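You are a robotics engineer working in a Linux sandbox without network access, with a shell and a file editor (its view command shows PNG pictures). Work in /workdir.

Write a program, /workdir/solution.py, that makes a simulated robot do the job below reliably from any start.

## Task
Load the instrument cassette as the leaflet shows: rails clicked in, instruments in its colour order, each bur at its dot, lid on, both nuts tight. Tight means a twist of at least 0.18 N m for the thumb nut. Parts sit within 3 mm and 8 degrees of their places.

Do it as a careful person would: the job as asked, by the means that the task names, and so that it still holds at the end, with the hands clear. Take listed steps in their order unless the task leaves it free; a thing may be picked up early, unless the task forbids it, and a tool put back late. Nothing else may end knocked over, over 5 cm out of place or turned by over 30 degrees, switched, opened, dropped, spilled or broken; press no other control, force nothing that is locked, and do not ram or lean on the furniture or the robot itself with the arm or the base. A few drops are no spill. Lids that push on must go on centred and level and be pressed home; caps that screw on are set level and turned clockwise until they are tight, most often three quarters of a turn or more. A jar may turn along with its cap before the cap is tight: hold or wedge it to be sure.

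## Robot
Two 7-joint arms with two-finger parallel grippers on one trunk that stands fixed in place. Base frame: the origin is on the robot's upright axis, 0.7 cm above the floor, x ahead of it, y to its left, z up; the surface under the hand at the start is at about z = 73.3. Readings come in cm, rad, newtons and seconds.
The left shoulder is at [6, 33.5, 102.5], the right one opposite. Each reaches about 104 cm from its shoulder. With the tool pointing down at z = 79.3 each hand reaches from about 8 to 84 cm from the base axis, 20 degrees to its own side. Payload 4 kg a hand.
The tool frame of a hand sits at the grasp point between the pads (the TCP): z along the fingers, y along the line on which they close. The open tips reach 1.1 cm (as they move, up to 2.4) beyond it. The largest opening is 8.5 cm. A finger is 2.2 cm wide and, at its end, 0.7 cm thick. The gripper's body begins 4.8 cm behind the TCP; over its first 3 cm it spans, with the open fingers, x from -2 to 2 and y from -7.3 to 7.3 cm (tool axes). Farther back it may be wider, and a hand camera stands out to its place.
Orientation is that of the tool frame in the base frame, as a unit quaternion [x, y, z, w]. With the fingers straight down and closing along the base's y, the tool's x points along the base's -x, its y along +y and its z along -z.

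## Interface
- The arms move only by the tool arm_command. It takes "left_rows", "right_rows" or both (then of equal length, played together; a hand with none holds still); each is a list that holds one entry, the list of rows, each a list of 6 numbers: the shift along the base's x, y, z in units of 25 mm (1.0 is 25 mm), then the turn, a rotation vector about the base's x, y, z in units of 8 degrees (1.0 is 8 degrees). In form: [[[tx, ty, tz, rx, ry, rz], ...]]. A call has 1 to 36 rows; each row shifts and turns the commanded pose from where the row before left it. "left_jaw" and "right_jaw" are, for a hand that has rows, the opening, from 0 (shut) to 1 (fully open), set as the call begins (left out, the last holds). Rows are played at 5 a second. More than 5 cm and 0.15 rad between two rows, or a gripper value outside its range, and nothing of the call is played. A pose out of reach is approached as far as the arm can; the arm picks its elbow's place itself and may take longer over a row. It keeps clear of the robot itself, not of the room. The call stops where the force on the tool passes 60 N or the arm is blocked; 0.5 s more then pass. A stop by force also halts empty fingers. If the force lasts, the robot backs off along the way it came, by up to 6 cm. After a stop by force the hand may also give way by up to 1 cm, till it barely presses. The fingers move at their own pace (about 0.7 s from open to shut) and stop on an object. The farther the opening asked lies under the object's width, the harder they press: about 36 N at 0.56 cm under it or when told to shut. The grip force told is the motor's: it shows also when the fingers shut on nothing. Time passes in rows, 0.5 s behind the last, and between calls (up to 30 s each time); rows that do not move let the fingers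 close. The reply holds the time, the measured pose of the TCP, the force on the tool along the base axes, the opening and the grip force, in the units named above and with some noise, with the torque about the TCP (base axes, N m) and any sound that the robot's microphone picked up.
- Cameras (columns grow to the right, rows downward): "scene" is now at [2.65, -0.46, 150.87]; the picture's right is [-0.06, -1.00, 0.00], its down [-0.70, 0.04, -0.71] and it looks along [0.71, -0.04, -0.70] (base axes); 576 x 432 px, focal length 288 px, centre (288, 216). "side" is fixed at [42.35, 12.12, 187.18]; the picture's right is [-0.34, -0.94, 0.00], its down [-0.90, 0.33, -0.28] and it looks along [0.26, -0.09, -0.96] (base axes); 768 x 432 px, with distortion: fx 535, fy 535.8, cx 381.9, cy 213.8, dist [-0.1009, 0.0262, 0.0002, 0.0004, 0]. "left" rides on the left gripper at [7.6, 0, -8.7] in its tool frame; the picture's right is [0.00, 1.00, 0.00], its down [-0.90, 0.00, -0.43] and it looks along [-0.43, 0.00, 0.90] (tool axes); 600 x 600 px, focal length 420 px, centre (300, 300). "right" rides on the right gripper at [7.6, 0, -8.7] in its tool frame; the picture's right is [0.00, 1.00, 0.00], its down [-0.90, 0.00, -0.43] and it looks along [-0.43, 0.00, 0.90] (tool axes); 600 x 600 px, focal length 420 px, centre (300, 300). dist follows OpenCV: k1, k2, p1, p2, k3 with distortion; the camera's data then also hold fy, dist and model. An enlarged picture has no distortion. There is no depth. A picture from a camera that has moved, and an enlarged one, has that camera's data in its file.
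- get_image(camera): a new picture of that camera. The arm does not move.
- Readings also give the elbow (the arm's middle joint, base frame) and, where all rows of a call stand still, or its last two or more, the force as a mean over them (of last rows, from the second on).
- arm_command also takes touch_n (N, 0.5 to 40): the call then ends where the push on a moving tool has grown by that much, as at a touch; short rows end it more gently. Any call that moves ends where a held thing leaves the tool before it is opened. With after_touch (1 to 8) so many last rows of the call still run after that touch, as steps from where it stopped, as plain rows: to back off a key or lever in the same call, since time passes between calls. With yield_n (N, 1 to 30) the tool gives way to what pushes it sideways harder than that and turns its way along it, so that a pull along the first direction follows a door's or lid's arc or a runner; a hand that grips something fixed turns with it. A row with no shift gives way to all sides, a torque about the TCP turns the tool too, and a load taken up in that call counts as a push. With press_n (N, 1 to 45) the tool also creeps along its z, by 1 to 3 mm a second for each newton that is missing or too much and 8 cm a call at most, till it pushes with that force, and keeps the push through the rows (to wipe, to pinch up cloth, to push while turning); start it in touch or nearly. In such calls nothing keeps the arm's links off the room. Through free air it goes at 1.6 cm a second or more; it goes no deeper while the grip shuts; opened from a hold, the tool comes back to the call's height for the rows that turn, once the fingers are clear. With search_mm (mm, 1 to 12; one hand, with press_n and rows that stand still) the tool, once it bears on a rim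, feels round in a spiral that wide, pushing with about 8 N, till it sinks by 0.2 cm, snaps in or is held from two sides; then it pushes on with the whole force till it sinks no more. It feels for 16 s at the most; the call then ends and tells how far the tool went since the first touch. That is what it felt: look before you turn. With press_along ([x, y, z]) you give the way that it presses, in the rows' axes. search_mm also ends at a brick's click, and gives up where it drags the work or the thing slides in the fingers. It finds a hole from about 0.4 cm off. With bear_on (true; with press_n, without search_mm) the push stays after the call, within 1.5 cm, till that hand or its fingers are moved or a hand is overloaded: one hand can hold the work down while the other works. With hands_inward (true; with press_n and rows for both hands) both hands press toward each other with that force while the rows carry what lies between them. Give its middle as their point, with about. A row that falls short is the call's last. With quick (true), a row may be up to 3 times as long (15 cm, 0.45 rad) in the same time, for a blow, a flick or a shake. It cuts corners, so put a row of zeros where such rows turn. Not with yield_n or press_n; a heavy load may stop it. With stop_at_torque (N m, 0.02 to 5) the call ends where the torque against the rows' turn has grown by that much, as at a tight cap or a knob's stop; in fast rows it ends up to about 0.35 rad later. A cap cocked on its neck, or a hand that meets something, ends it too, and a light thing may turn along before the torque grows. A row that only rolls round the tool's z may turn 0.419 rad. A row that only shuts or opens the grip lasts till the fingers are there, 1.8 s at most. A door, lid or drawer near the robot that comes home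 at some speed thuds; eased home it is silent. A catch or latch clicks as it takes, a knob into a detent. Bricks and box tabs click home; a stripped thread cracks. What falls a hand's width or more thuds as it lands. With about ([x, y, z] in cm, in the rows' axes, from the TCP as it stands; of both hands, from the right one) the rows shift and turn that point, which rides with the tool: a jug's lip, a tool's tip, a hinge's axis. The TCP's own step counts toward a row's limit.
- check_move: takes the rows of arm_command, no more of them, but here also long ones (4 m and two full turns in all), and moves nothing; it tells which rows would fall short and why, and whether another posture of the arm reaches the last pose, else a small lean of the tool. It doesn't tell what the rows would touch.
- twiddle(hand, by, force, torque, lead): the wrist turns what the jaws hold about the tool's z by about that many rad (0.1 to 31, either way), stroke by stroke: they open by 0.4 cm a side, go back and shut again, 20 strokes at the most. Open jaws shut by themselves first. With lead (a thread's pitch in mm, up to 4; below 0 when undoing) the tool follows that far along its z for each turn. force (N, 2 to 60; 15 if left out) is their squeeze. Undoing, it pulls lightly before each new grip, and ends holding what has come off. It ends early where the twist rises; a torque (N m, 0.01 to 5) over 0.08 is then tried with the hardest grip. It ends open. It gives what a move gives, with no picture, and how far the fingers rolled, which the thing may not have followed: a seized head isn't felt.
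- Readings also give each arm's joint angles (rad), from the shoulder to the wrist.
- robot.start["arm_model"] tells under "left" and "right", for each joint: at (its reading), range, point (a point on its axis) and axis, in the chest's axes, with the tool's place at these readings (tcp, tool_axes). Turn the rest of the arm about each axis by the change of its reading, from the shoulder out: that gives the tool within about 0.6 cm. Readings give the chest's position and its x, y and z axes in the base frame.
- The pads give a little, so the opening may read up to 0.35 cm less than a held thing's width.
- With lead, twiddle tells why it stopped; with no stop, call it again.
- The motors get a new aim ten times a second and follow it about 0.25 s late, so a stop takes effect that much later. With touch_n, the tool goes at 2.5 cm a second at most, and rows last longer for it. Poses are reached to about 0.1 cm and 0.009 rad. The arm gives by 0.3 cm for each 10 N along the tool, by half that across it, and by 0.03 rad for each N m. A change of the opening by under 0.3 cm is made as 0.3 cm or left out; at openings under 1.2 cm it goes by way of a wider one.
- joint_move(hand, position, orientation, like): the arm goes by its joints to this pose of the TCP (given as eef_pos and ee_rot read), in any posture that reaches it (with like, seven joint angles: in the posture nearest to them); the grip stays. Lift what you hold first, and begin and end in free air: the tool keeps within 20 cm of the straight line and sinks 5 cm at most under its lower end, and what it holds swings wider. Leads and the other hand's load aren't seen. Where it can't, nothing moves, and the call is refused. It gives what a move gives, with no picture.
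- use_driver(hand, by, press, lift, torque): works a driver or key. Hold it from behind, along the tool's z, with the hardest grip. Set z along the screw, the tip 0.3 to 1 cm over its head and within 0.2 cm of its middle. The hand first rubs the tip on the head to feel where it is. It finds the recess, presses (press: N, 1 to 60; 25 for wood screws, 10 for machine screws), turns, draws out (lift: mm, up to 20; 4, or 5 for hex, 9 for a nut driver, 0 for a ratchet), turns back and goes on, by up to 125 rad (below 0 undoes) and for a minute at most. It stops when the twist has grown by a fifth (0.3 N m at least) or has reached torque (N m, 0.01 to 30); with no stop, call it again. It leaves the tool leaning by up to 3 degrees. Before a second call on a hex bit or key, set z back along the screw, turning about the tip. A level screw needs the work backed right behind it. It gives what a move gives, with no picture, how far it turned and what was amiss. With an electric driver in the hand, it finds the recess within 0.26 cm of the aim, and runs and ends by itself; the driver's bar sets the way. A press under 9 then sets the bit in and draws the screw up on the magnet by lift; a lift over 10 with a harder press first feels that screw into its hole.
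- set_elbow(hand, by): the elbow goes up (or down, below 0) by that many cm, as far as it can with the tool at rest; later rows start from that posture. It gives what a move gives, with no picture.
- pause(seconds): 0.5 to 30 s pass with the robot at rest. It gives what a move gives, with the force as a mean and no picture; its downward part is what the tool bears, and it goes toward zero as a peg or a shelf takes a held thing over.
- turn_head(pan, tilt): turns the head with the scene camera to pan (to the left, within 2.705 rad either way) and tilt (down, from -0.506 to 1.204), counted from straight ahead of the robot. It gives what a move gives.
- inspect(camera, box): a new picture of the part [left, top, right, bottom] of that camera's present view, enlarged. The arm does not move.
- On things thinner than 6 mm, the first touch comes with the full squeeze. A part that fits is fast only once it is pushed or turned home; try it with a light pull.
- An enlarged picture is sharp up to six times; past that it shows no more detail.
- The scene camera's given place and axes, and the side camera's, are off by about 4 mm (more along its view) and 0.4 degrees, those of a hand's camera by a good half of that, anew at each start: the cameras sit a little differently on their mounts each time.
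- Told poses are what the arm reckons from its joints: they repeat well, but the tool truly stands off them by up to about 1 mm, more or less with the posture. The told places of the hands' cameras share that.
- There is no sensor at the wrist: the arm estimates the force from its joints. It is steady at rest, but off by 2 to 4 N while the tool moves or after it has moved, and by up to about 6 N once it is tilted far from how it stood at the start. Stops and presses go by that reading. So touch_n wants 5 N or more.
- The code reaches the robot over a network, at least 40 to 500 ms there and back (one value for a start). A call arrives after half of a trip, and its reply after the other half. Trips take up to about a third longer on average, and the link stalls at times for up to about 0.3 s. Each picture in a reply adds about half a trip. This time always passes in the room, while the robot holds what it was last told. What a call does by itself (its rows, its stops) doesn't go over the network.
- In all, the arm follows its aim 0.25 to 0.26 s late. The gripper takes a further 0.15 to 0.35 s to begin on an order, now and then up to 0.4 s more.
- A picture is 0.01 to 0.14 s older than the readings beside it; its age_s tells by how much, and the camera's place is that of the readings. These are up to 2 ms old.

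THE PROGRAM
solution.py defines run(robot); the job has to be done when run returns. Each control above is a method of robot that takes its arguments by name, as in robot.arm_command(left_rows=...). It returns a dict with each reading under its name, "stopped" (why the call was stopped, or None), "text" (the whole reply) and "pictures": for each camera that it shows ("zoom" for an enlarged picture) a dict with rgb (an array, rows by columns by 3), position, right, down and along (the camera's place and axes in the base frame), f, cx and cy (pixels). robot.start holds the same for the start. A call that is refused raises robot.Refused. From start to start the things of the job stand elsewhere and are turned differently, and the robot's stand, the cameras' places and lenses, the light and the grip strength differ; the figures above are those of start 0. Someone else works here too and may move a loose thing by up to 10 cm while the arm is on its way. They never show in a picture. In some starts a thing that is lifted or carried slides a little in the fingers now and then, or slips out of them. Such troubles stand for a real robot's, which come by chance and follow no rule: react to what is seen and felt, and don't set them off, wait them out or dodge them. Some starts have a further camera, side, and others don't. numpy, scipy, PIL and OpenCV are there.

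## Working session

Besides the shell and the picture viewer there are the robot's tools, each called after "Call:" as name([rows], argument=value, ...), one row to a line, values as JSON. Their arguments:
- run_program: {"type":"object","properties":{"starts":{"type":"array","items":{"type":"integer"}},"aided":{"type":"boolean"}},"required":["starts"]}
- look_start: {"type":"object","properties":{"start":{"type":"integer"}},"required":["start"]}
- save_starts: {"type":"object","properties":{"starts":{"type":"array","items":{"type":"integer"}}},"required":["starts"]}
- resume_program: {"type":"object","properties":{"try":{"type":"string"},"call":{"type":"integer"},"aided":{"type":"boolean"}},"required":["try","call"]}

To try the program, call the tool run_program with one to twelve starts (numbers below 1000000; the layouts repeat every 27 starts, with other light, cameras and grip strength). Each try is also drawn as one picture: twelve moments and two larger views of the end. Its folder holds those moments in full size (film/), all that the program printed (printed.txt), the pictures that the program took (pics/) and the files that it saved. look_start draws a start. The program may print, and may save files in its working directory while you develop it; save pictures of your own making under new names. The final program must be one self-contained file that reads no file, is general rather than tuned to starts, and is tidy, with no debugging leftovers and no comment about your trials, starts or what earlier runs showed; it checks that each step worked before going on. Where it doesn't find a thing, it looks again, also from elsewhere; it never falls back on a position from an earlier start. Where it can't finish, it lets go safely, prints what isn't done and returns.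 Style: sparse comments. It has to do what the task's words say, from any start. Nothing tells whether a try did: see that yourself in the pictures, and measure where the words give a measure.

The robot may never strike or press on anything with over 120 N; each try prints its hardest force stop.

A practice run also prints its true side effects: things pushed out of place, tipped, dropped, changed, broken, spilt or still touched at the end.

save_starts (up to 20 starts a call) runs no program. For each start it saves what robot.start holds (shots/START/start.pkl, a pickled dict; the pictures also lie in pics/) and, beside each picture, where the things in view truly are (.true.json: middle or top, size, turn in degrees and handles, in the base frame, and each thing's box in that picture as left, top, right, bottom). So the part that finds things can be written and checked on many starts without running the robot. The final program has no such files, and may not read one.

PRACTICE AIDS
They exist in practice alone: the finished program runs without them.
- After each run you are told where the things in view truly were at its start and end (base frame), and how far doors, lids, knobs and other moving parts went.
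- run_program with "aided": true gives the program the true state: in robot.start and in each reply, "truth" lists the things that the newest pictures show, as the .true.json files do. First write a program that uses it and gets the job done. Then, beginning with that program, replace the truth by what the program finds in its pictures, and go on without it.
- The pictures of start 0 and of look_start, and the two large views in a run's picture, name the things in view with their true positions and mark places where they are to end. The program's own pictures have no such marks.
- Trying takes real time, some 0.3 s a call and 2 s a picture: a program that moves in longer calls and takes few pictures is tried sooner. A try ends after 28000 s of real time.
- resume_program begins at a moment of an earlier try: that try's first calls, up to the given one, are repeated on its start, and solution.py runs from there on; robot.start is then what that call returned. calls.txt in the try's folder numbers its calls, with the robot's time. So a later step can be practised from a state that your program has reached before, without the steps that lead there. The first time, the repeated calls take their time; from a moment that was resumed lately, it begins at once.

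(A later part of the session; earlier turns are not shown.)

Call:
run_program(starts=[0,2,4,5,7,8,10,11,13,17], aided=true)

```text
start 0: the program ran to its end; ended at 1241 s after 688 calls; force stops 0; side effects: none; picture: runs/016_start0/film.png
truly, at the start (base frame, cm): instrument cassette middle [67.0, 2.4, 75.1], turned -99.0 degrees; tapered bur middle [76.6, -24.4, 74.6], turned 36.0 degrees; diamond bur middle [77.2, -46.1, 73.8], turned 73.0 degrees; ceramic bur middle [75.1, -36.7, 74.5], turned -53.0 degrees; coarse sanding bur middle [79.4, -27.2, 75.9], turned -97.0 degrees; fine sanding bur middle [80.5, -18.8, 75.9], turned -97.0 degrees; polishing bur middle [76.1, -30.8, 74.6], turned -137.0 degrees; bur block middle [62.7, -40.6, 74.9], turned -158.0 degrees; blunt probe middle [65.5, -24.0, 75.3], turned -97.0 degrees; small curette middle [73.4, -25.0, 75.3], turned -97.0 degrees; groove file middle [57.6, -23.0, 75.3], turned -97.0 degrees; edge lifter middle [69.5, -24.5, 75.3], turned -97.0 degrees; packing spatula middle [61.5, -23.5, 75.3], turned -97.0 degrees; cassette lid middle [78.6, 34.8, 76.7], turned -97.0 degrees; silicone rail middle [63.2, 40.3, 75.0], turned -7.0 degrees; silicone rail middle [68.0, 39.7, 75.0], turned -7.0 degrees
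truly, at the end (base frame, cm): instrument cassette middle [67.1, 2.3, 75.1], turned -99.0 degrees; tapered bur middle [73.7, 6.7, 75.9], turned 116.0 degrees; diamond bur middle [73.4, 4.6, 75.9], turned 136.0 degrees; ceramic bur middle [73.1, 2.5, 75.9], turned 105.0 degrees; coarse sanding bur middle [72.7, 0.5, 75.9], turned -32.0 degrees; fine sanding bur middle [72.5, -1.5, 75.9], turned -49.0 degrees; polishing bur middle [72.1, -3.7, 75.9], turned 134.0 degrees; bur block middle [72.8, 1.1, 74.6], turned -99.0 degrees; blunt probe middle [61.0, 3.3, 75.0], turned -99.0 degrees; small curette middle [63.2, 2.8, 75.0], turned -99.0 degrees; groove file middle [65.4, 2.5, 75.0], turned -99.0 degrees; edge lifter middle [67.7, 2.3, 75.0], turned -99.0 degrees; packing spatula middle [69.9, 2.0, 75.0], turned -99.0 degrees; cassette lid middle [67.2, 2.3, 77.7], turned -99.0 degrees; silicone rail middle [66.0, 6.6, 74.7], turned -99.0 degrees; silicone rail middle [64.8, -1.3, 74.7], turned 81.0 degrees
gold bur: the gold bur is no longer where it was
The cassette is loaded and closed.

start 2: the program ran to its end; ended at 1963 s after 905 calls; force stops 0; side effects: none; picture: runs/016_start2/film.png
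truly, at the start (base frame, cm): instrument cassette middle [53.9, 2.6, 75.4], turned -88.0 degrees; tapered bur middle [76.6, -21.2, 74.1], turned 19.0 degrees; diamond bur middle [71.5, -41.6, 74.9], turned 177.0 degrees; ceramic bur middle [70.1, -34.7, 74.7], turned 44.0 degrees; coarse sanding bur middle [71.1, -27.5, 75.0], turned 180.0 degrees; fine sanding bur middle [73.4, -20.4, 76.1], turned -90.0 degrees; polishing bur middle [75.9, -31.8, 74.9], turned -150.0 degrees; bur block middle [61.3, -44.7, 75.1], turned 38.0 degrees; blunt probe middle [59.3, -27.5, 75.6], turned -90.0 degrees; small curette middle [67.3, -27.4, 75.6], turned -90.0 degrees; groove file middle [51.3, -27.5, 75.6], turned -90.0 degrees; edge lifter middle [63.3, -27.4, 75.6], turned -90.0 degrees; packing spatula middle [55.3, -27.5, 75.6], turned -90.0 degrees; cassette lid middle [67.0, 33.5, 76.9], turned -90.0 degrees; silicone rail middle [46.6, 38.6, 74.8], turned -179.0 degrees; silicone rail middle [55.8, 36.9, 75.3], turned 0.0 degrees
truly, at the end (base frame, cm): instrument cassette middle [53.8, 2.6, 75.4], turned -88.0 degrees; tapered bur middle [59.4, 8.2, 76.1], turned -47.0 degrees; diamond bur middle [59.6, 6.0, 76.1], turned 127.0 degrees; ceramic bur middle [59.6, 4.0, 76.1], turned -147.0 degrees; coarse sanding bur middle [59.6, 1.7, 76.1], turned 110.0 degrees; fine sanding bur middle [59.8, -0.3, 76.1], turned -171.0 degrees; polishing bur middle [59.9, -2.4, 76.1], turned -156.0 degrees; bur block middle [59.7, 2.5, 74.8], turned -88.0 degrees; blunt probe middle [47.6, 2.3, 75.3], turned -88.0 degrees; small curette middle [49.9, 2.3, 75.3], turned -88.0 degrees; groove file middle [52.1, 2.5, 75.3], turned -88.0 degrees; edge lifter middle [54.4,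 2.6, 75.3], turned -88.0 degrees; packing spatula middle [56.7, 2.6, 75.3], turned -88.0 degrees; cassette lid middle [53.9, 2.6, 77.9], turned -88.0 degrees; silicone rail middle [52.0, 6.5, 75.0], turned 92.0 degrees; silicone rail middle [52.3, -1.4, 75.0], turned 92.0 degrees
bur block: the bur block is no longer where it was
white bur: the fingers did not close on the white bur
brown bur: the fingers did not close on the brown bur
brown bur: stopped in row 3 (right hand): the held thing left the tool; the commanded pose
black bur: stopped in row 6 (right hand): the held thing left the tool; the commanded pose
The cassette is loaded and closed.

start 4: the program ran to its end; ended at 1543 s after 682 calls; force stops 0; side effects: none; picture: runs/016_start4/film.png
truly, at the start (base frame, cm): instrument cassette middle [60.2, -3.0, 76.6], turned -88.0 degrees; tapered bur middle [74.3, -26.7, 76.1], turned -2.0 degrees; diamond bur middle [75.2, -42.6, 75.3], turned -45.0 degrees; ceramic bur middle [67.5, -39.4, 75.9], turned 114.0 degrees; coarse sanding bur middle [68.6, -29.9, 76.2], turned 81.0 degrees; fine sanding bur middle [72.3, -24.3, 77.3], turned -95.0 degrees; polishing bur middle [71.3, -36.8, 77.4], turned -95.0 degrees; bur block middle [60.2, -48.3, 76.2], turned 127.0 degrees; blunt probe middle [57.6, -30.0, 76.8], turned -95.0 degrees; small curette middle [65.6, -30.7, 76.8], turned -95.0 degrees; groove file middle [49.6, -29.4, 76.8], turned -95.0 degrees; edge lifter middle [61.6, -30.4, 76.8], turned -95.0 degrees; packing spatula middle [53.6, -29.7, 76.8], turned -95.0 degrees; cassette lid middle [71.2, 28.8, 78.1], turned -103.0 degrees; silicone rail middle [54.1, 36.2, 76.2], turned 94.0 degrees; silicone rail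 middle [61.1, 34.7, 76.5], turned -13.0 degrees
truly, at the end (base frame, cm): instrument cassette middle [60.3, -2.9, 76.6], turned -88.0 degrees; tapered bur middle [65.8, 2.6, 77.3], turned -169.0 degrees; diamond bur middle [65.9, 0.4, 77.3], turned 81.0 degrees; ceramic bur middle [65.9, -1.8, 77.3], turned 149.0 degrees; coarse sanding bur middle [66.1, -3.8, 77.4], turned 147.0 degrees; fine sanding bur middle [66.2, -6.0, 77.3], turned -127.0 degrees; bur block middle [66.1, -3.2, 76.0], turned -88.0 degrees; blunt probe middle [54.1, -3.2, 76.5], turned -88.0 degrees; small curette middle [56.4, -3.1, 76.5], turned -88.0 degrees; groove file middle [58.6, -3.2, 76.5], turned -88.0 degrees; edge lifter middle [60.8, -3.0, 76.5], turned -88.0 degrees; packing spatula middle [63.1, -2.9, 76.5], turned -88.0 degrees; cassette lid middle [60.4, -3.0, 79.1], turned -88.0 degrees; silicone rail middle [58.4, 1.0, 76.2], turned 92.0 degrees; silicone rail middle [58.7, -7.0, 76.2], turned -88.0 degrees; thumb nut middle [60.7, -15.0, 78.9], turned -131.0 degrees
brown bur: the fingers met something on the way to the brown bur
The cassette is loaded and closed.

start 5: the program ran to its end; ended at 1579 s after 858 calls; force stops 0; side effects: none; picture: runs/016_start5/film.png
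truly, at the start (base frame, cm): instrument cassette middle [62.8, -0.3, 75.5], turned -110.0 degrees; tapered bur middle [71.9, -27.4, 75.0], turned 169.0 degrees; diamond bur middle [72.2, -44.5, 76.2], turned -100.0 degrees; ceramic bur middle [74.7, -39.9, 74.9], turned 8.0 degrees; coarse sanding bur middle [71.3, -32.2, 75.1], turned 48.0 degrees; fine sanding bur middle [71.9, -23.1, 75.0], turned -36.0 degrees; polishing bur middle [71.7, -36.7, 75.0], turned -25.0 degrees; bur block middle [58.1, -41.9, 75.2], turned -10.0 degrees; blunt probe middle [60.5, -28.3, 75.7], turned -100.0 degrees; small curette middle [68.4, -29.6, 75.7], turned -100.0 degrees; groove file middle [52.6, -27.0, 75.7], turned -100.0 degrees; edge lifter middle [64.4, -29.0, 75.7], turned -100.0 degrees; packing spatula middle [56.5, -27.6, 75.7], turned -100.0 degrees; cassette lid middle [73.6, 30.3, 77.0], turned -98.0 degrees; silicone rail middle [52.4, 34.2, 74.8], turned 172.0 degrees; silicone rail middle [63.0, 35.3, 75.4], turned -8.0 degrees
truly, at the end (base frame, cm): instrument cassette middle [62.9, -0.2, 75.5], turned -110.0 degrees; tapered bur middle [70.2, 2.6, 76.2], turned 121.0 degrees; diamond bur middle [69.5, 0.8, 76.3], turned 24.0 degrees; ceramic bur middle [68.7, -1.2, 76.2], turned 178.0 degrees; coarse sanding bur middle [68.0, -3.3, 76.3], turned 120.0 degrees; fine sanding bur middle [67.2, -5.2, 76.2], turned 121.0 degrees; polishing bur middle [66.5, -7.2, 76.3], turned -57.0 degrees; bur block middle [68.2, -2.7, 74.9], turned -111.0 degrees; blunt probe middle [57.1, 1.9, 75.4], turned -111.0 degrees; small curette middle [59.2, 1.1, 75.4], turned -110.0 degrees; groove file middle [61.2, 0.3, 75.4], turned -110.0 degrees; edge lifter middle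 [63.4, -0.6, 75.4], turned -110.0 degrees; packing spatula middle [65.5, -1.2, 75.4], turned -110.0 degrees; cassette lid middle [63.0, -0.3, 78.0], turned -110.0 degrees; silicone rail middle [62.7, 4.1, 75.1], turned 69.0 degrees; silicone rail middle [59.9, -3.4, 75.1], turned -110.0 degrees
gold bur: the gold bur is not in sight
gold bur: no second search
gold bur: no second search
gold bur: no second search
gold bur: no second search
gold bur: no second search
gold bur: no second search
gold bur: no second search
gold bur: no second search
gold bur: no second search
black bur: the fingers did not close on the black bur
black bur: the fingers met something on the way to the black bur
The cassette is loaded and closed.

start 7: the program ran to its end; ended at 1539 s after 761 calls; force stops 0; side effects: none; picture: runs/016_start7/film.png
truly, at the start (base frame, cm): instrument cassette middle [64.0, 6.9, 76.3], turned -102.0 degrees; tapered bur middle [80.1, -21.8, 77.1], turned -93.0 degrees; diamond bur middle [79.0, -42.5, 75.0], turned -108.0 degrees; ceramic bur middle [79.3, -34.4, 77.1], turned -93.0 degrees; coarse sanding bur middle [75.9, -21.3, 76.0], turned -2.0 degrees; fine sanding bur middle [81.1, -13.0, 75.1], turned -105.0 degrees; polishing bur middle [79.6, -30.2, 77.1], turned -93.0 degrees; bur block middle [65.5, -39.8, 76.1], turned -14.0 degrees; blunt probe middle [65.7, -23.8, 76.5], turned -93.0 degrees; small curette middle [73.7, -24.2, 76.5], turned -93.0 degrees; groove file middle [57.7, -23.3, 76.5], turned -93.0 degrees; edge lifter middle [69.7, -24.0, 76.5], turned -93.0 degrees; packing spatula middle [61.7, -23.5, 76.5], turned -93.0 degrees; cassette lid middle [78.6, 39.2, 77.9], turned -93.0 degrees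; silicone rail middle [55.7, 49.8, 75.1], turned 162.0 degrees; silicone rail middle [65.6, 47.3, 75.9], turned -167.0 degrees
truly, at the end (base frame, cm): instrument cassette middle [64.0, 6.9, 76.3], turned -102.0 degrees; tapered bur middle [70.7, 10.9, 77.1], turned -48.0 degrees; diamond bur middle [70.3, 8.9, 77.1], turned 59.0 degrees; ceramic bur middle [69.9, 6.8, 77.1], turned -83.0 degrees; coarse sanding bur middle [69.4, 4.7, 77.1], turned 94.0 degrees; fine sanding bur middle [69.0, 2.7, 77.1], turned -11.0 degrees; bur block middle [69.5, 5.3, 75.8], turned -102.0 degrees; blunt probe middle [57.9, 8.3, 76.2], turned -102.0 degrees; small curette middle [60.1, 7.7, 76.2], turned -102.0 degrees; groove file middle [62.3, 7.3, 76.2], turned -102.0 degrees; edge lifter middle [64.5, 6.7, 76.2], turned -102.0 degrees; packing spatula middle [66.7, 6.2, 76.2], turned -102.0 degrees; cassette lid middle [64.0, 6.9, 78.9], turned -103.0 degrees; silicone rail middle [63.2, 11.2, 75.9], turned 78.0 degrees; silicone rail middle [61.5, 3.4, 75.9], turned 78.0 degrees; thumb nut middle [61.4, -4.9, 78.6], turned 88.0 degrees
bur block: stopped in row 18 (right hand): the held thing left the tool; the commanded pos
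brown bur: the fingers did not close on the brown bur
brown bur: stopped in row 3 (right hand): the held thing left the tool; the commanded pose
The cassette is loaded and closed.

start 8: the program ran to its end; ended at 1666 s after 918 calls; force stops 0; side effects: none; picture: runs/016_start8/film.png
truly, at the start (base frame, cm): instrument cassette middle [53.4, -8.6, 76.1], turned -105.0 degrees; tapered bur middle [70.0, -33.4, 75.6], turned 2.0 degrees; diamond bur middle [68.6, -47.4, 75.6], turned -4.0 degrees; ceramic bur middle [72.3, -45.9, 76.9], turned -91.0 degrees; coarse sanding bur middle [74.2, -39.3, 75.8], turned 175.0 degrees; fine sanding bur middle [74.7, -30.1, 75.7], turned 0.0 degrees; polishing bur middle [72.4, -41.7, 76.9], turned -91.0 degrees; bur block middle [56.5, -53.0, 75.8], turned 142.0 degrees; blunt probe middle [58.3, -35.9, 76.3], turned -91.0 degrees; small curette middle [66.3, -36.0, 76.3], turned -91.0 degrees; groove file middle [50.3, -35.8, 76.3], turned -91.0 degrees; edge lifter middle [62.3, -36.0, 76.3], turned -91.0 degrees; packing spatula middle [54.3, -35.9, 76.3], turned -91.0 degrees; cassette lid middle [67.6, 22.0, 77.7], turned -95.0 degrees; silicone rail middle [43.6, 36.1, 74.9], turned -16.0 degrees; silicone rail middle [56.8, 26.4, 76.0], turned -5.0 degrees
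truly, at the end (base frame, cm): instrument cassette middle [53.4, -8.7, 76.1], turned -105.0 degrees; tapered bur middle [60.4, -5.2, 76.9], turned 93.0 degrees; diamond bur middle [59.9, -7.2, 76.9], turned 116.0 degrees; coarse sanding bur middle [58.8, -11.1, 76.9], turned -18.0 degrees; fine sanding bur middle [58.2, -13.3, 76.9], turned -125.0 degrees; bur block middle [58.9, -10.6, 75.6], turned -105.0 degrees; blunt probe middle [47.4, -7.1, 76.0], turned -104.0 degrees; small curette middle [49.6, -8.0, 76.0], turned -105.0 degrees; groove file middle [51.8, -8.4, 76.0], turned -105.0 degrees; edge lifter middle [54.0, -9.0, 76.0], turned -105.0 degrees; packing spatula middle [56.1, -9.6, 76.0], turned -105.0 degrees; cassette lid middle [53.5, -8.7, 78.7], turned -105.0 degrees; silicone rail middle [52.8, -4.4, 75.7], turned -105.0 degrees; silicone rail middle [50.8, -12.2, 75.7], turned -105.0 degrees; thumb nut middle [50.3, -20.4, 78.4], turned -161.0 degrees; thumb nut middle [56.5, 3.0, 78.4], turned -109.0 degrees
left rail: the fingers did not close on the left rail
left rail: stopped in row 3 (left hand): the held thing left the tool; the commanded pose 
left rail: stopped in row 36 (left hand): the held thing left the tool; the commanded pose
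left rail: the left rail is no longer where it was
grey bur: the fingers did not close on the grey bur
grey bur: stopped in row 1 (right hand): the held thing left the tool; the commanded pose 
lid: stopped in row 4 (left hand): the held thing left the tool; the commanded pose is now
right nut: the right nut is no longer where it was
right nut: the right nut is no longer where it was
right nut: the right nut is no longer where it was
right nut: the right nut is no longer where it was
right nut: the right nut is no longer where it was
right nut: the right nut is no longer where it was
The cassette is loaded and closed.

start 10: the program ran to its end; ended at 1472 s after 729 calls; force stops 0; side effects: none; picture: runs/016_start10/film.png
truly, at the start (base frame, cm): instrument cassette middle [68.5, 6.5, 75.3], turned -96.0 degrees; tapered bur middle [79.6, -22.0, 76.0], turned -94.0 degrees; diamond bur middle [81.6, -38.9, 74.0], turned 11.0 degrees; ceramic bur middle [74.7, -36.8, 74.6], turned 137.0 degrees; coarse sanding bur middle [79.4, -26.2, 76.1], turned -94.0 degrees; fine sanding bur middle [79.7, -16.0, 76.0], turned 178.0 degrees; polishing bur middle [75.9, -27.5, 74.8], turned -40.0 degrees; bur block middle [67.9, -42.0, 74.9], turned -98.0 degrees; blunt probe middle [65.3, -23.9, 75.5], turned -94.0 degrees; small curette middle [73.3, -24.4, 75.5], turned -94.0 degrees; groove file middle [57.3, -23.4, 75.5], turned -94.0 degrees; edge lifter middle [69.3, -24.2, 75.5], turned -94.0 degrees; packing spatula middle [61.3, -23.6, 75.5], turned -94.0 degrees; cassette lid middle [76.9, 35.4, 76.8], turned -95.0 degrees; silicone rail middle [57.3, 41.3, 74.7], turned 175.0 degrees; silicone rail middle [66.1, 39.8, 75.2],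 turned -5.0 degrees
truly, at the end (base frame, cm): instrument cassette middle [68.5, 6.5, 75.3], turned -96.0 degrees; tapered bur middle [74.8, 11.0, 76.0], turned -60.0 degrees; diamond bur middle [74.6, 8.9, 76.0], turned -7.0 degrees; coarse sanding bur middle [74.2, 4.7, 76.1], turned -31.0 degrees; fine sanding bur middle [73.9, 2.7, 76.0], turned 40.0 degrees; polishing bur middle [73.7, 0.5, 76.1], turned 138.0 degrees; bur block middle [74.2, 5.4, 74.7], turned -96.0 degrees; blunt probe middle [62.3, 7.2, 75.2], turned -96.0 degrees; small curette middle [64.6, 6.9, 75.2], turned -96.0 degrees; groove file middle [66.8, 6.7, 75.2], turned -96.0 degrees; edge lifter middle [69.1, 6.4, 75.2], turned -96.0 degrees; packing spatula middle [71.3, 6.1, 75.2], turned -96.0 degrees; cassette lid middle [68.6, 6.4, 77.8], turned -96.0 degrees; silicone rail middle [67.2, 10.6, 74.9], turned 84.0 degrees; silicone rail middle [66.4, 2.7, 74.9], turned -96.0 degrees; thumb nut middle [67.2, -5.6, 77.6], turned 29.0 degrees
right rail: stopped in row 15 (left hand): the held thing left the tool; the commanded pos
orange instrument: stopped in row 12 (right hand): the held thing left the tool; the comma
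white bur: the fingers met something on the way to the white bur
The cassette is loaded and closed.

start 11: the program ran to its end; ended at 1542 s after 755 calls; force stops 0; side effects: none; picture: runs/016_start11/film.png
truly, at the start (base frame, cm): instrument cassette middle [59.4, 6.5, 75.0], turned -71.0 degrees; tapered bur middle [74.0, -21.8, 74.5], turned -176.0 degrees; diamond bur middle [72.0, -35.3, 74.5], turned -133.0 degrees; ceramic bur middle [78.6, -32.8, 74.3], turned 9.0 degrees; coarse sanding bur middle [76.7, -25.0, 75.7], turned -90.0 degrees; fine sanding bur middle [76.7, -16.6, 75.7], turned -90.0 degrees; polishing bur middle [74.2, -30.1, 74.5], turned -142.0 degrees; bur block middle [62.3, -37.3, 74.7], turned 0.0 degrees; blunt probe middle [62.5, -23.5, 75.2], turned -90.0 degrees; small curette middle [70.5, -23.6, 75.2], turned -90.0 degrees; groove file middle [54.5, -23.4, 75.2], turned -90.0 degrees; edge lifter middle [66.5, -23.5, 75.2], turned -90.0 degrees; packing spatula middle [58.5, -23.5, 75.2], turned -90.0 degrees; cassette lid middle [71.2, 37.3, 76.5], turned -90.0 degrees; silicone rail middle [50.8, 44.9, 74.3], turned 180.0 degrees; silicone rail middle [60.0, 40.9, 74.9], turned 0.0 degrees
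truly, at the end (base frame, cm): instrument cassette middle [59.4, 6.3, 75.0], turned -71.0 degrees; tapered bur middle [63.2, 13.3, 75.7], turned 91.0 degrees; diamond bur middle [63.9, 11.2, 75.7], turned 130.0 degrees; ceramic bur middle [64.6, 9.1, 75.7], turned -61.0 degrees; coarse sanding bur middle [65.3, 7.2, 75.7], turned 57.0 degrees; fine sanding bur middle [65.9, 5.2, 75.7], turned -4.0 degrees; polishing bur middle [66.6, 3.2, 75.7], turned -170.0 degrees; bur block middle [65.0, 7.8, 74.4], turned -71.0 degrees; blunt probe middle [53.5, 4.3, 74.9], turned -71.0 degrees; small curette middle [55.7, 5.1, 74.9], turned -71.0 degrees; groove file middle [57.7, 5.7, 74.9], turned -71.0 degrees; edge lifter middle [59.9, 6.4, 74.9], turned -71.0 degrees; packing spatula middle [62.0, 7.2, 74.9], turned -71.0 degrees; cassette lid middle [59.5, 6.3, 77.5], turned -71.0 degrees; silicone rail middle [56.5, 9.6, 74.6], turned -71.0 degrees; silicone rail middle [59.0, 2.0, 74.6], turned -71.0 degrees
left rail: the left rail has slid in the fingers
left rail: stopped in row 10 (left hand): the held thing left the tool; the commanded pose
grey bur: the fingers met something on the way to the grey bur
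grey bur: the fingers did not close on the grey bur
grey bur: stopped in row 3 (right hand): the held thing left the tool; the commanded pose 
white bur: stopped in row 26 (right hand): the held thing left the tool; the commanded pos
white bur: the fingers did not close on the white bur
The cassette is loaded and closed.

start 13: the program ran to its end; ended at 1750 s after 828 calls; force stops 0; side effects: none; picture: runs/016_start13/film.png
truly, at the start (base frame, cm): instrument cassette middle [58.6, 3.2, 76.6], turned -113.0 degrees; tapered bur middle [76.3, -24.3, 76.1], turned -41.0 degrees; diamond bur middle [78.8, -38.7, 76.1], turned 3.0 degrees; ceramic bur middle [85.5, -36.3, 75.1], turned 15.0 degrees; coarse sanding bur middle [75.7, -22.2, 76.2], turned 25.0 degrees; fine sanding bur middle [77.1, -20.7, 76.1], turned 23.0 degrees; polishing bur middle [87.5, -27.3, 75.3], turned 39.0 degrees; bur block middle [66.9, -40.2, 76.3], turned 6.0 degrees; blunt probe middle [65.7, -26.4, 76.8], turned -84.0 degrees; small curette middle [73.6, -25.6, 76.8], turned -84.0 degrees; groove file middle [57.7, -27.2, 76.8], turned -84.0 degrees; edge lifter middle [69.7, -26.0, 76.8], turned -84.0 degrees; packing spatula middle [61.7, -26.8, 76.8], turned -84.0 degrees; cassette lid middle [66.1, 35.5, 78.1], turned -89.0 degrees; silicone rail middle [46.2, 36.9, 76.0], turned -179.0 degrees; silicone rail middle [54.8, 38.7, 76.5], turned 1.0 degrees
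truly, at the end (base frame, cm): instrument cassette middle [58.7, 3.2, 76.6], turned -113.0 degrees; tapered bur middle [66.2, 5.8, 77.3], turned 135.0 degrees; diamond bur middle [65.4, 3.8, 77.3], turned 118.0 degrees; ceramic bur middle [86.3, -38.8, 75.1], turned 33.0 degrees; coarse sanding bur middle [63.7, 0.1, 77.4], turned 118.0 degrees; fine sanding bur middle [62.8, -1.8, 77.3], turned 138.0 degrees; polishing bur middle [62.0, -3.9, 77.4], turned -60.0 degrees; bur block middle [63.9, 0.6, 76.0], turned -113.0 degrees; blunt probe middle [53.0, 5.7, 76.5], turned -113.0 degrees; small curette middle [55.0, 4.6, 76.5], turned -113.0 degrees; groove file middle [57.1, 3.8, 76.5], turned -113.0 degrees; edge lifter middle [59.2, 2.8, 76.5], turned -113.0 degrees; packing spatula middle [61.2, 2.0, 76.5], turned -113.0 degrees; cassette lid middle [58.8, 3.2, 79.1], turned -113.0 degrees; silicone rail middle [58.7, 7.6, 76.2], turned 67.0 degrees; silicone rail middle [55.6, 0.2, 76.2], turned -113.0 degrees
white bur: the fingers did not close on the white bur
white bur: stopped in row 3 (right hand): the held thing left the tool; the commanded pose
white bur: the fingers did not close on the white bur
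SKIPPED white bur
brown bur: the fingers met something on the way to the brown bur
brown bur: the fingers met something on the way to the brown bur
The cassette is loaded and closed.

start 17: the program ran to its end; ended at 1680 s after 923 calls; force stops 0; side effects: none; picture: runs/016_start17/film.png
truly, at the start (base frame, cm): instrument cassette middle [58.2, 6.7, 75.6], turned -84.0 degrees; tapered bur middle [77.4, -22.8, 75.1], turned 4.0 degrees; diamond bur middle [79.1, -41.3, 74.6], turned 41.0 degrees; ceramic bur middle [75.7, -35.8, 75.0], turned -84.0 degrees; coarse sanding bur middle [81.6, -24.5, 75.3], turned -166.0 degrees; fine sanding bur middle [78.2, -13.1, 74.4], turned -93.0 degrees; polishing bur middle [78.0, -31.5, 75.1], turned -12.0 degrees; bur block middle [66.8, -40.0, 75.4], turned -152.0 degrees; blunt probe middle [65.2, -25.3, 75.8], turned -84.0 degrees; small curette middle [73.2, -24.5, 75.8], turned -84.0 degrees; groove file middle [57.3, -26.2, 75.8], turned -84.0 degrees; edge lifter middle [69.2, -24.9, 75.8], turned -84.0 degrees; packing spatula middle [61.3, -25.8, 75.8], turned -84.0 degrees; cassette lid middle [67.0, 36.1, 77.2], turned -84.0 degrees; silicone rail middle [42.9, 40.3, 74.4], turned 16.0 degrees; silicone rail middle [55.5, 38.4, 75.5], turned 6.0 degrees
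truly, at the end (base frame, cm): instrument cassette middle [58.2, 6.6, 75.6], turned -84.0 degrees; tapered bur middle [63.4, 12.4, 76.4], turned 56.0 degrees; diamond bur middle [63.6, 10.4, 76.4], turned 154.0 degrees; ceramic bur middle [63.8, 8.3, 76.4], turned -154.0 degrees; coarse sanding bur middle [64.1, 6.1, 76.4], turned -174.0 degrees; fine sanding bur middle [64.4, 4.1, 76.4], turned -121.0 degrees; polishing bur middle [64.5, 1.9, 76.4], turned -84.0 degrees; bur block middle [64.0, 6.8, 75.1], turned -84.0 degrees; blunt probe middle [52.1, 6.0, 75.5], turned -84.0 degrees; small curette middle [54.3, 6.1, 75.5], turned -84.0 degrees; groove file middle [56.5, 6.4, 75.5], turned -84.0 degrees; edge lifter middle [58.7, 6.8, 75.5], turned -84.0 degrees; packing spatula middle [61.1, 6.8, 75.5], turned -84.0 degrees; cassette lid middle [58.3, 6.5, 78.2], turned -84.0 degrees; silicone rail middle [56.1, 10.4, 75.2], turned -84.0 degrees; silicone rail middle [57.0, 2.4, 75.2], turned -84.0 degrees
purple instrument: the purple instrument has slid in the fingers
grey bur: the fingers met something on the way to the grey bur
brown bur: stopped in row 8 (right hand): the held thing left the tool; the commanded pose
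right nut: stopped in row 6 (left hand): the held thing left the tool; the commanded pose 
The cassette is loaded and closed.
```

```bash
cd /workdir; python3 tmp/sum.py 016 | cut -c1-900; wc -l src/*
```

```text
== 016_start0 1241 rigR:50[* -.01] lefR:38[* -.01] burB:43[-.01] oraI:36[.02] purI:41[.07] greI:34[.04] yelI:34[.06] redI:36[.07] greB:72[PUT .01] golB:82[!#301 gold bur is no longer where it wa! PUT -.10] whiB:37[.03] broB:31[-.05] pinB:31[-.01] blaB:40[-.00 -.02 -.01 .00 .06 .03 .03 -.03 -.03 -.01 -.03 .02 -.02] lid:46[-.15] lefN:257[.60 TIGH tw.44 .06] rigN:305[PUT .61 TIGH tw.25 .02]
== 016_start2 1962 rigR:324[.17 PUSH .21 PUSH .14 PUSH .23 PUSH .16 PUSH .35 PUSH .51 PUSH .67 PUSH * .10] lefR:57[* .12] burB:81[!#221 bur block is no longer where it w! .01] oraI:45[.09] purI:48[.01] greI:51[-.01] yelI:47[.06] redI:47[.07] greB:120[ROLL PUT -.04] golB:78[PUT -.09] whiB:78[!#507 fingers did not close on white bu! .01] broB:115[!#548 fingers did not close on brown bu! !#549 held thing left tool; commanded p! PUT .01] pinB:46[.01] blaB:133[PUT !#650 held thing left tool; commanded p! .00 -.01 .03 .00 .02 .01 .02 -.00 -.06 .04 .04 .00 .03] lid:80[.08] lefN:263[.58 TIGH tw.34 .03] rigN:313[.61 TIGH tw.28 .07]
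== 016_start4 1543 rigR:65[* .01] lefR:55[* .06] burB:58[.00] oraI:56[.08] purI:46[.03] greI:46[.07] yelI:49[.08] redI:45[.05] greB:88[PUT -.03] golB:50[-.00] whiB:46[.04] broB:116[!#357 fingers met something on way to b! PUT -.03] pinB:46[.06] blaB:56[.03 .11 .03 .01 .05 .04 .02 -.06 -.12 .01 -.08 .04 .02] lid:82[-.04] lefN:281[.61 TIGH tw.43 .10] rigN:322[PUT .59 TIGH tw.35 .07]
== 016_start5 1579 rigR:50[* .59] lefR:44[* .07] burB:40[-.00] oraI:44[.02] purI:37[.04] greI:37[.04] yelI:37[.04] redI:35[.07] greB:73[PUT -.03] golB:245[SEAR !#348 gold bur is not in sight! !#352 no second search! !#358 no second search! !#368 no second search! !#377 no second search! !#386 no second search! !#391 no second search! !#397 no second search! !#407 no second search! !#416 no second search! -.06] whiB:86[ROLL PUT .02] broB:62[PUT .00] pinB:37[.04] blaB:120[ROLL !#593 fingers did not close on black bu! ROLL !#614 fingers met something on way to b! .02 -.02 .01 -.02 .07 -.03 .02 -.04 -.05 .03 -.03 -.03 .02] lid:49[.10] lefN:265[.60 TIGH tw.25 .06] rigN:288[.60 TIGH tw.39 .05]
== 016_start7 1539 rigR:87[PUT * .09] lefR:50[* .01] burB:118[!#107 held thing left tool; commanded p! PUT .02] oraI:45[.04] purI:40[.05] greI:40[.01] yelI:42[.02] redI:38[.04] greB:48[-.02] golB:106[ROLL PUT -.06] whiB:39[.04] broB:107[!#427 fingers did not close on brown bu! !#428 held thing left tool; commanded p! PUT -.03] pinB:77[PUT -.02] blaB:43[-.03 -.02 .02 .07 .08 -.01 -.01 -.00 -.03 .03 -.05 -.01 .01] lid:62[-.04] lefN:279[.61 TIGH tw.46 .08] rigN:286[.61 TIGH tw.23 .04]
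== 016_start8 1666 rigR:50[* .03] lefR:192[PUT !#74 fingers did not close on left rai! !#88 held thing left tool; commanded p! !#105 held thing left tool; commanded p! !#116 left rail is no longer where it w! * .09] burB:97[SEAR -.16] oraI:35[-.60] purI:40[-.07] greI:37[.12] yelI:36[.18] redI:37[-.13] greB:87[!#374 fingers did not close on grey bur! !#375 held thing left tool; commanded p! PUT -.03] golB:35[-.05] whiB:38[.04] broB:87[PUT ROLL .03] pinB:62[PUT .06] blaB:42[.01 .03 .04 .05 .09 .05 .02 -.05 -.04 .03 .05 .05 .02] lid:116[!#662 held thing left tool; commanded p! .58 PUSH .57 PUSH .55 PUSH .59 PUSH .04] lefN:255[.59 TIGH tw.24 .03] rigN:392[!#797 right nut is no longer where it w! !#807 right nut is no longer where it w! !#816 right nut is no longer where it w! !#826 right nut is no longer where it w! !#835 right nut is no longer where it w! !#845 right nut is no longer where 
== 016_start10 1472 rigR:88[!#32 held thing left tool; commanded p! * -.04] lefR:57[* .18] burB:49[.03] oraI:75[!#139 held thing left tool; commanded p! .04] purI:46[.01] greI:41[.03] yelI:43[.04] redI:38[-.00] greB:43[-.22] golB:97[ROLL PUT -.06] whiB:101[!#376 fingers met something on way to w! PUT .00] broB:36[-.01] pinB:41[-.02] blaB:45[.01 -.03 .01 .01 .02 .02 .02 -.00 -.07 .05 .01 .00 .08] lid:60[.00] lefN:260[.59 TIGH tw.36 .02] rigN:320[PUT .59 TIGH tw.32 .06]
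== 016_start11 1542 rigR:61[* .45] lefR:142[!#61 left rail has slid in fingers! SET PUT !#87 held thing left tool; commanded p! * .11] burB:45[-.00] oraI:50[.05] purI:39[.01] greI:41[.04] yelI:41[-.00] redI:41[.03] greB:98[!#301 fingers met something on way to g! !#314 fingers did not close on grey bur! !#315 held thing left tool; commanded p! -.02] golB:46[-.05] whiB:170[ROLL PUT !#395 held thing left tool; commanded p! PUT !#423 fingers did not close on white bu! SEAR .00] broB:42[.03] pinB:38[.02] blaB:44[.02 .02 .05 .09 .08 .04 .09 -.01 -.06 .04 .03 -.01 .01] lid:62[.09] lefN:257[.58 TIGH tw.28 .09] rigN:293[.62 TIGH tw.42 .06]
== 016_start13 1750 rigR:61[* .04] lefR:51[* .05] burB:48[-.02] oraI:55[.05] purI:42[.05] greI:43[.05] yelI:43[.05] redI:44[.03] greB:89[PUT -.04] golB:72[PUT -.04] whiB:295[ROLL ROLL !#369 fingers did not close on white bu! !#370 held thing left tool; commanded p! !#384 fingers did not close on white bu! ROLL ROLL ROLL ROLL ROLL ROLL ROLL ROLL ROLL ROLL] broB:119[!#486 fingers met something on way to b! !#498 fingers met something on way to b! PUT -.03] pinB:92[ROLL PUT .03] blaB:45[.00 .01 .05 .05 -.01 .03 .00 .00 -.03 .02 .06 .02] lid:62[-.07] lefN:276[.60 TIGH tw.31 .07] rigN:280[.60 TIGH tw.29 .07]
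== 016_start17 1680 rigR:257[.23 PUSH .24 PUSH .18 PUSH .23 PUSH .11 PUSH .20 PUSH .25 PUSH .23 PUSH * .01] lefR:51[* .44] burB:43[.02] oraI:36[.05] purI:90[!#286 purple instrument has slid in fin! SET PUT .14] greI:38[.02] yelI:37[.08] redI:37[.02] greB:105[!#425 fingers met something on way to g! PUT -.02] golB:71[PUT -.04] whiB:34[.03] broB:124[ROLL PUT !#566 held thing left tool; commanded p! PUT .02] pinB:55[ROLL .06] blaB:59[ROLL .02 .04 .04 .03 .03 .05 .04 -.05 -.14 -.06 .00 .05 -.00] lid:48[-.01] lefN:260[.60 TIGH tw.20 .06] rigN:304[!#842 held thing left tool; commanded p! .58 TIGH tw.37 .03]
  132 src/a_geometry.py
   87 src/b_shapes.py
  284 src/c_vision.py
  238 src/d_arm.py
  162 src/e_parts.py
  373 src/f_cell.py
  148 src/g_plan.py
  322 src/h_job.py
 1746 total
```

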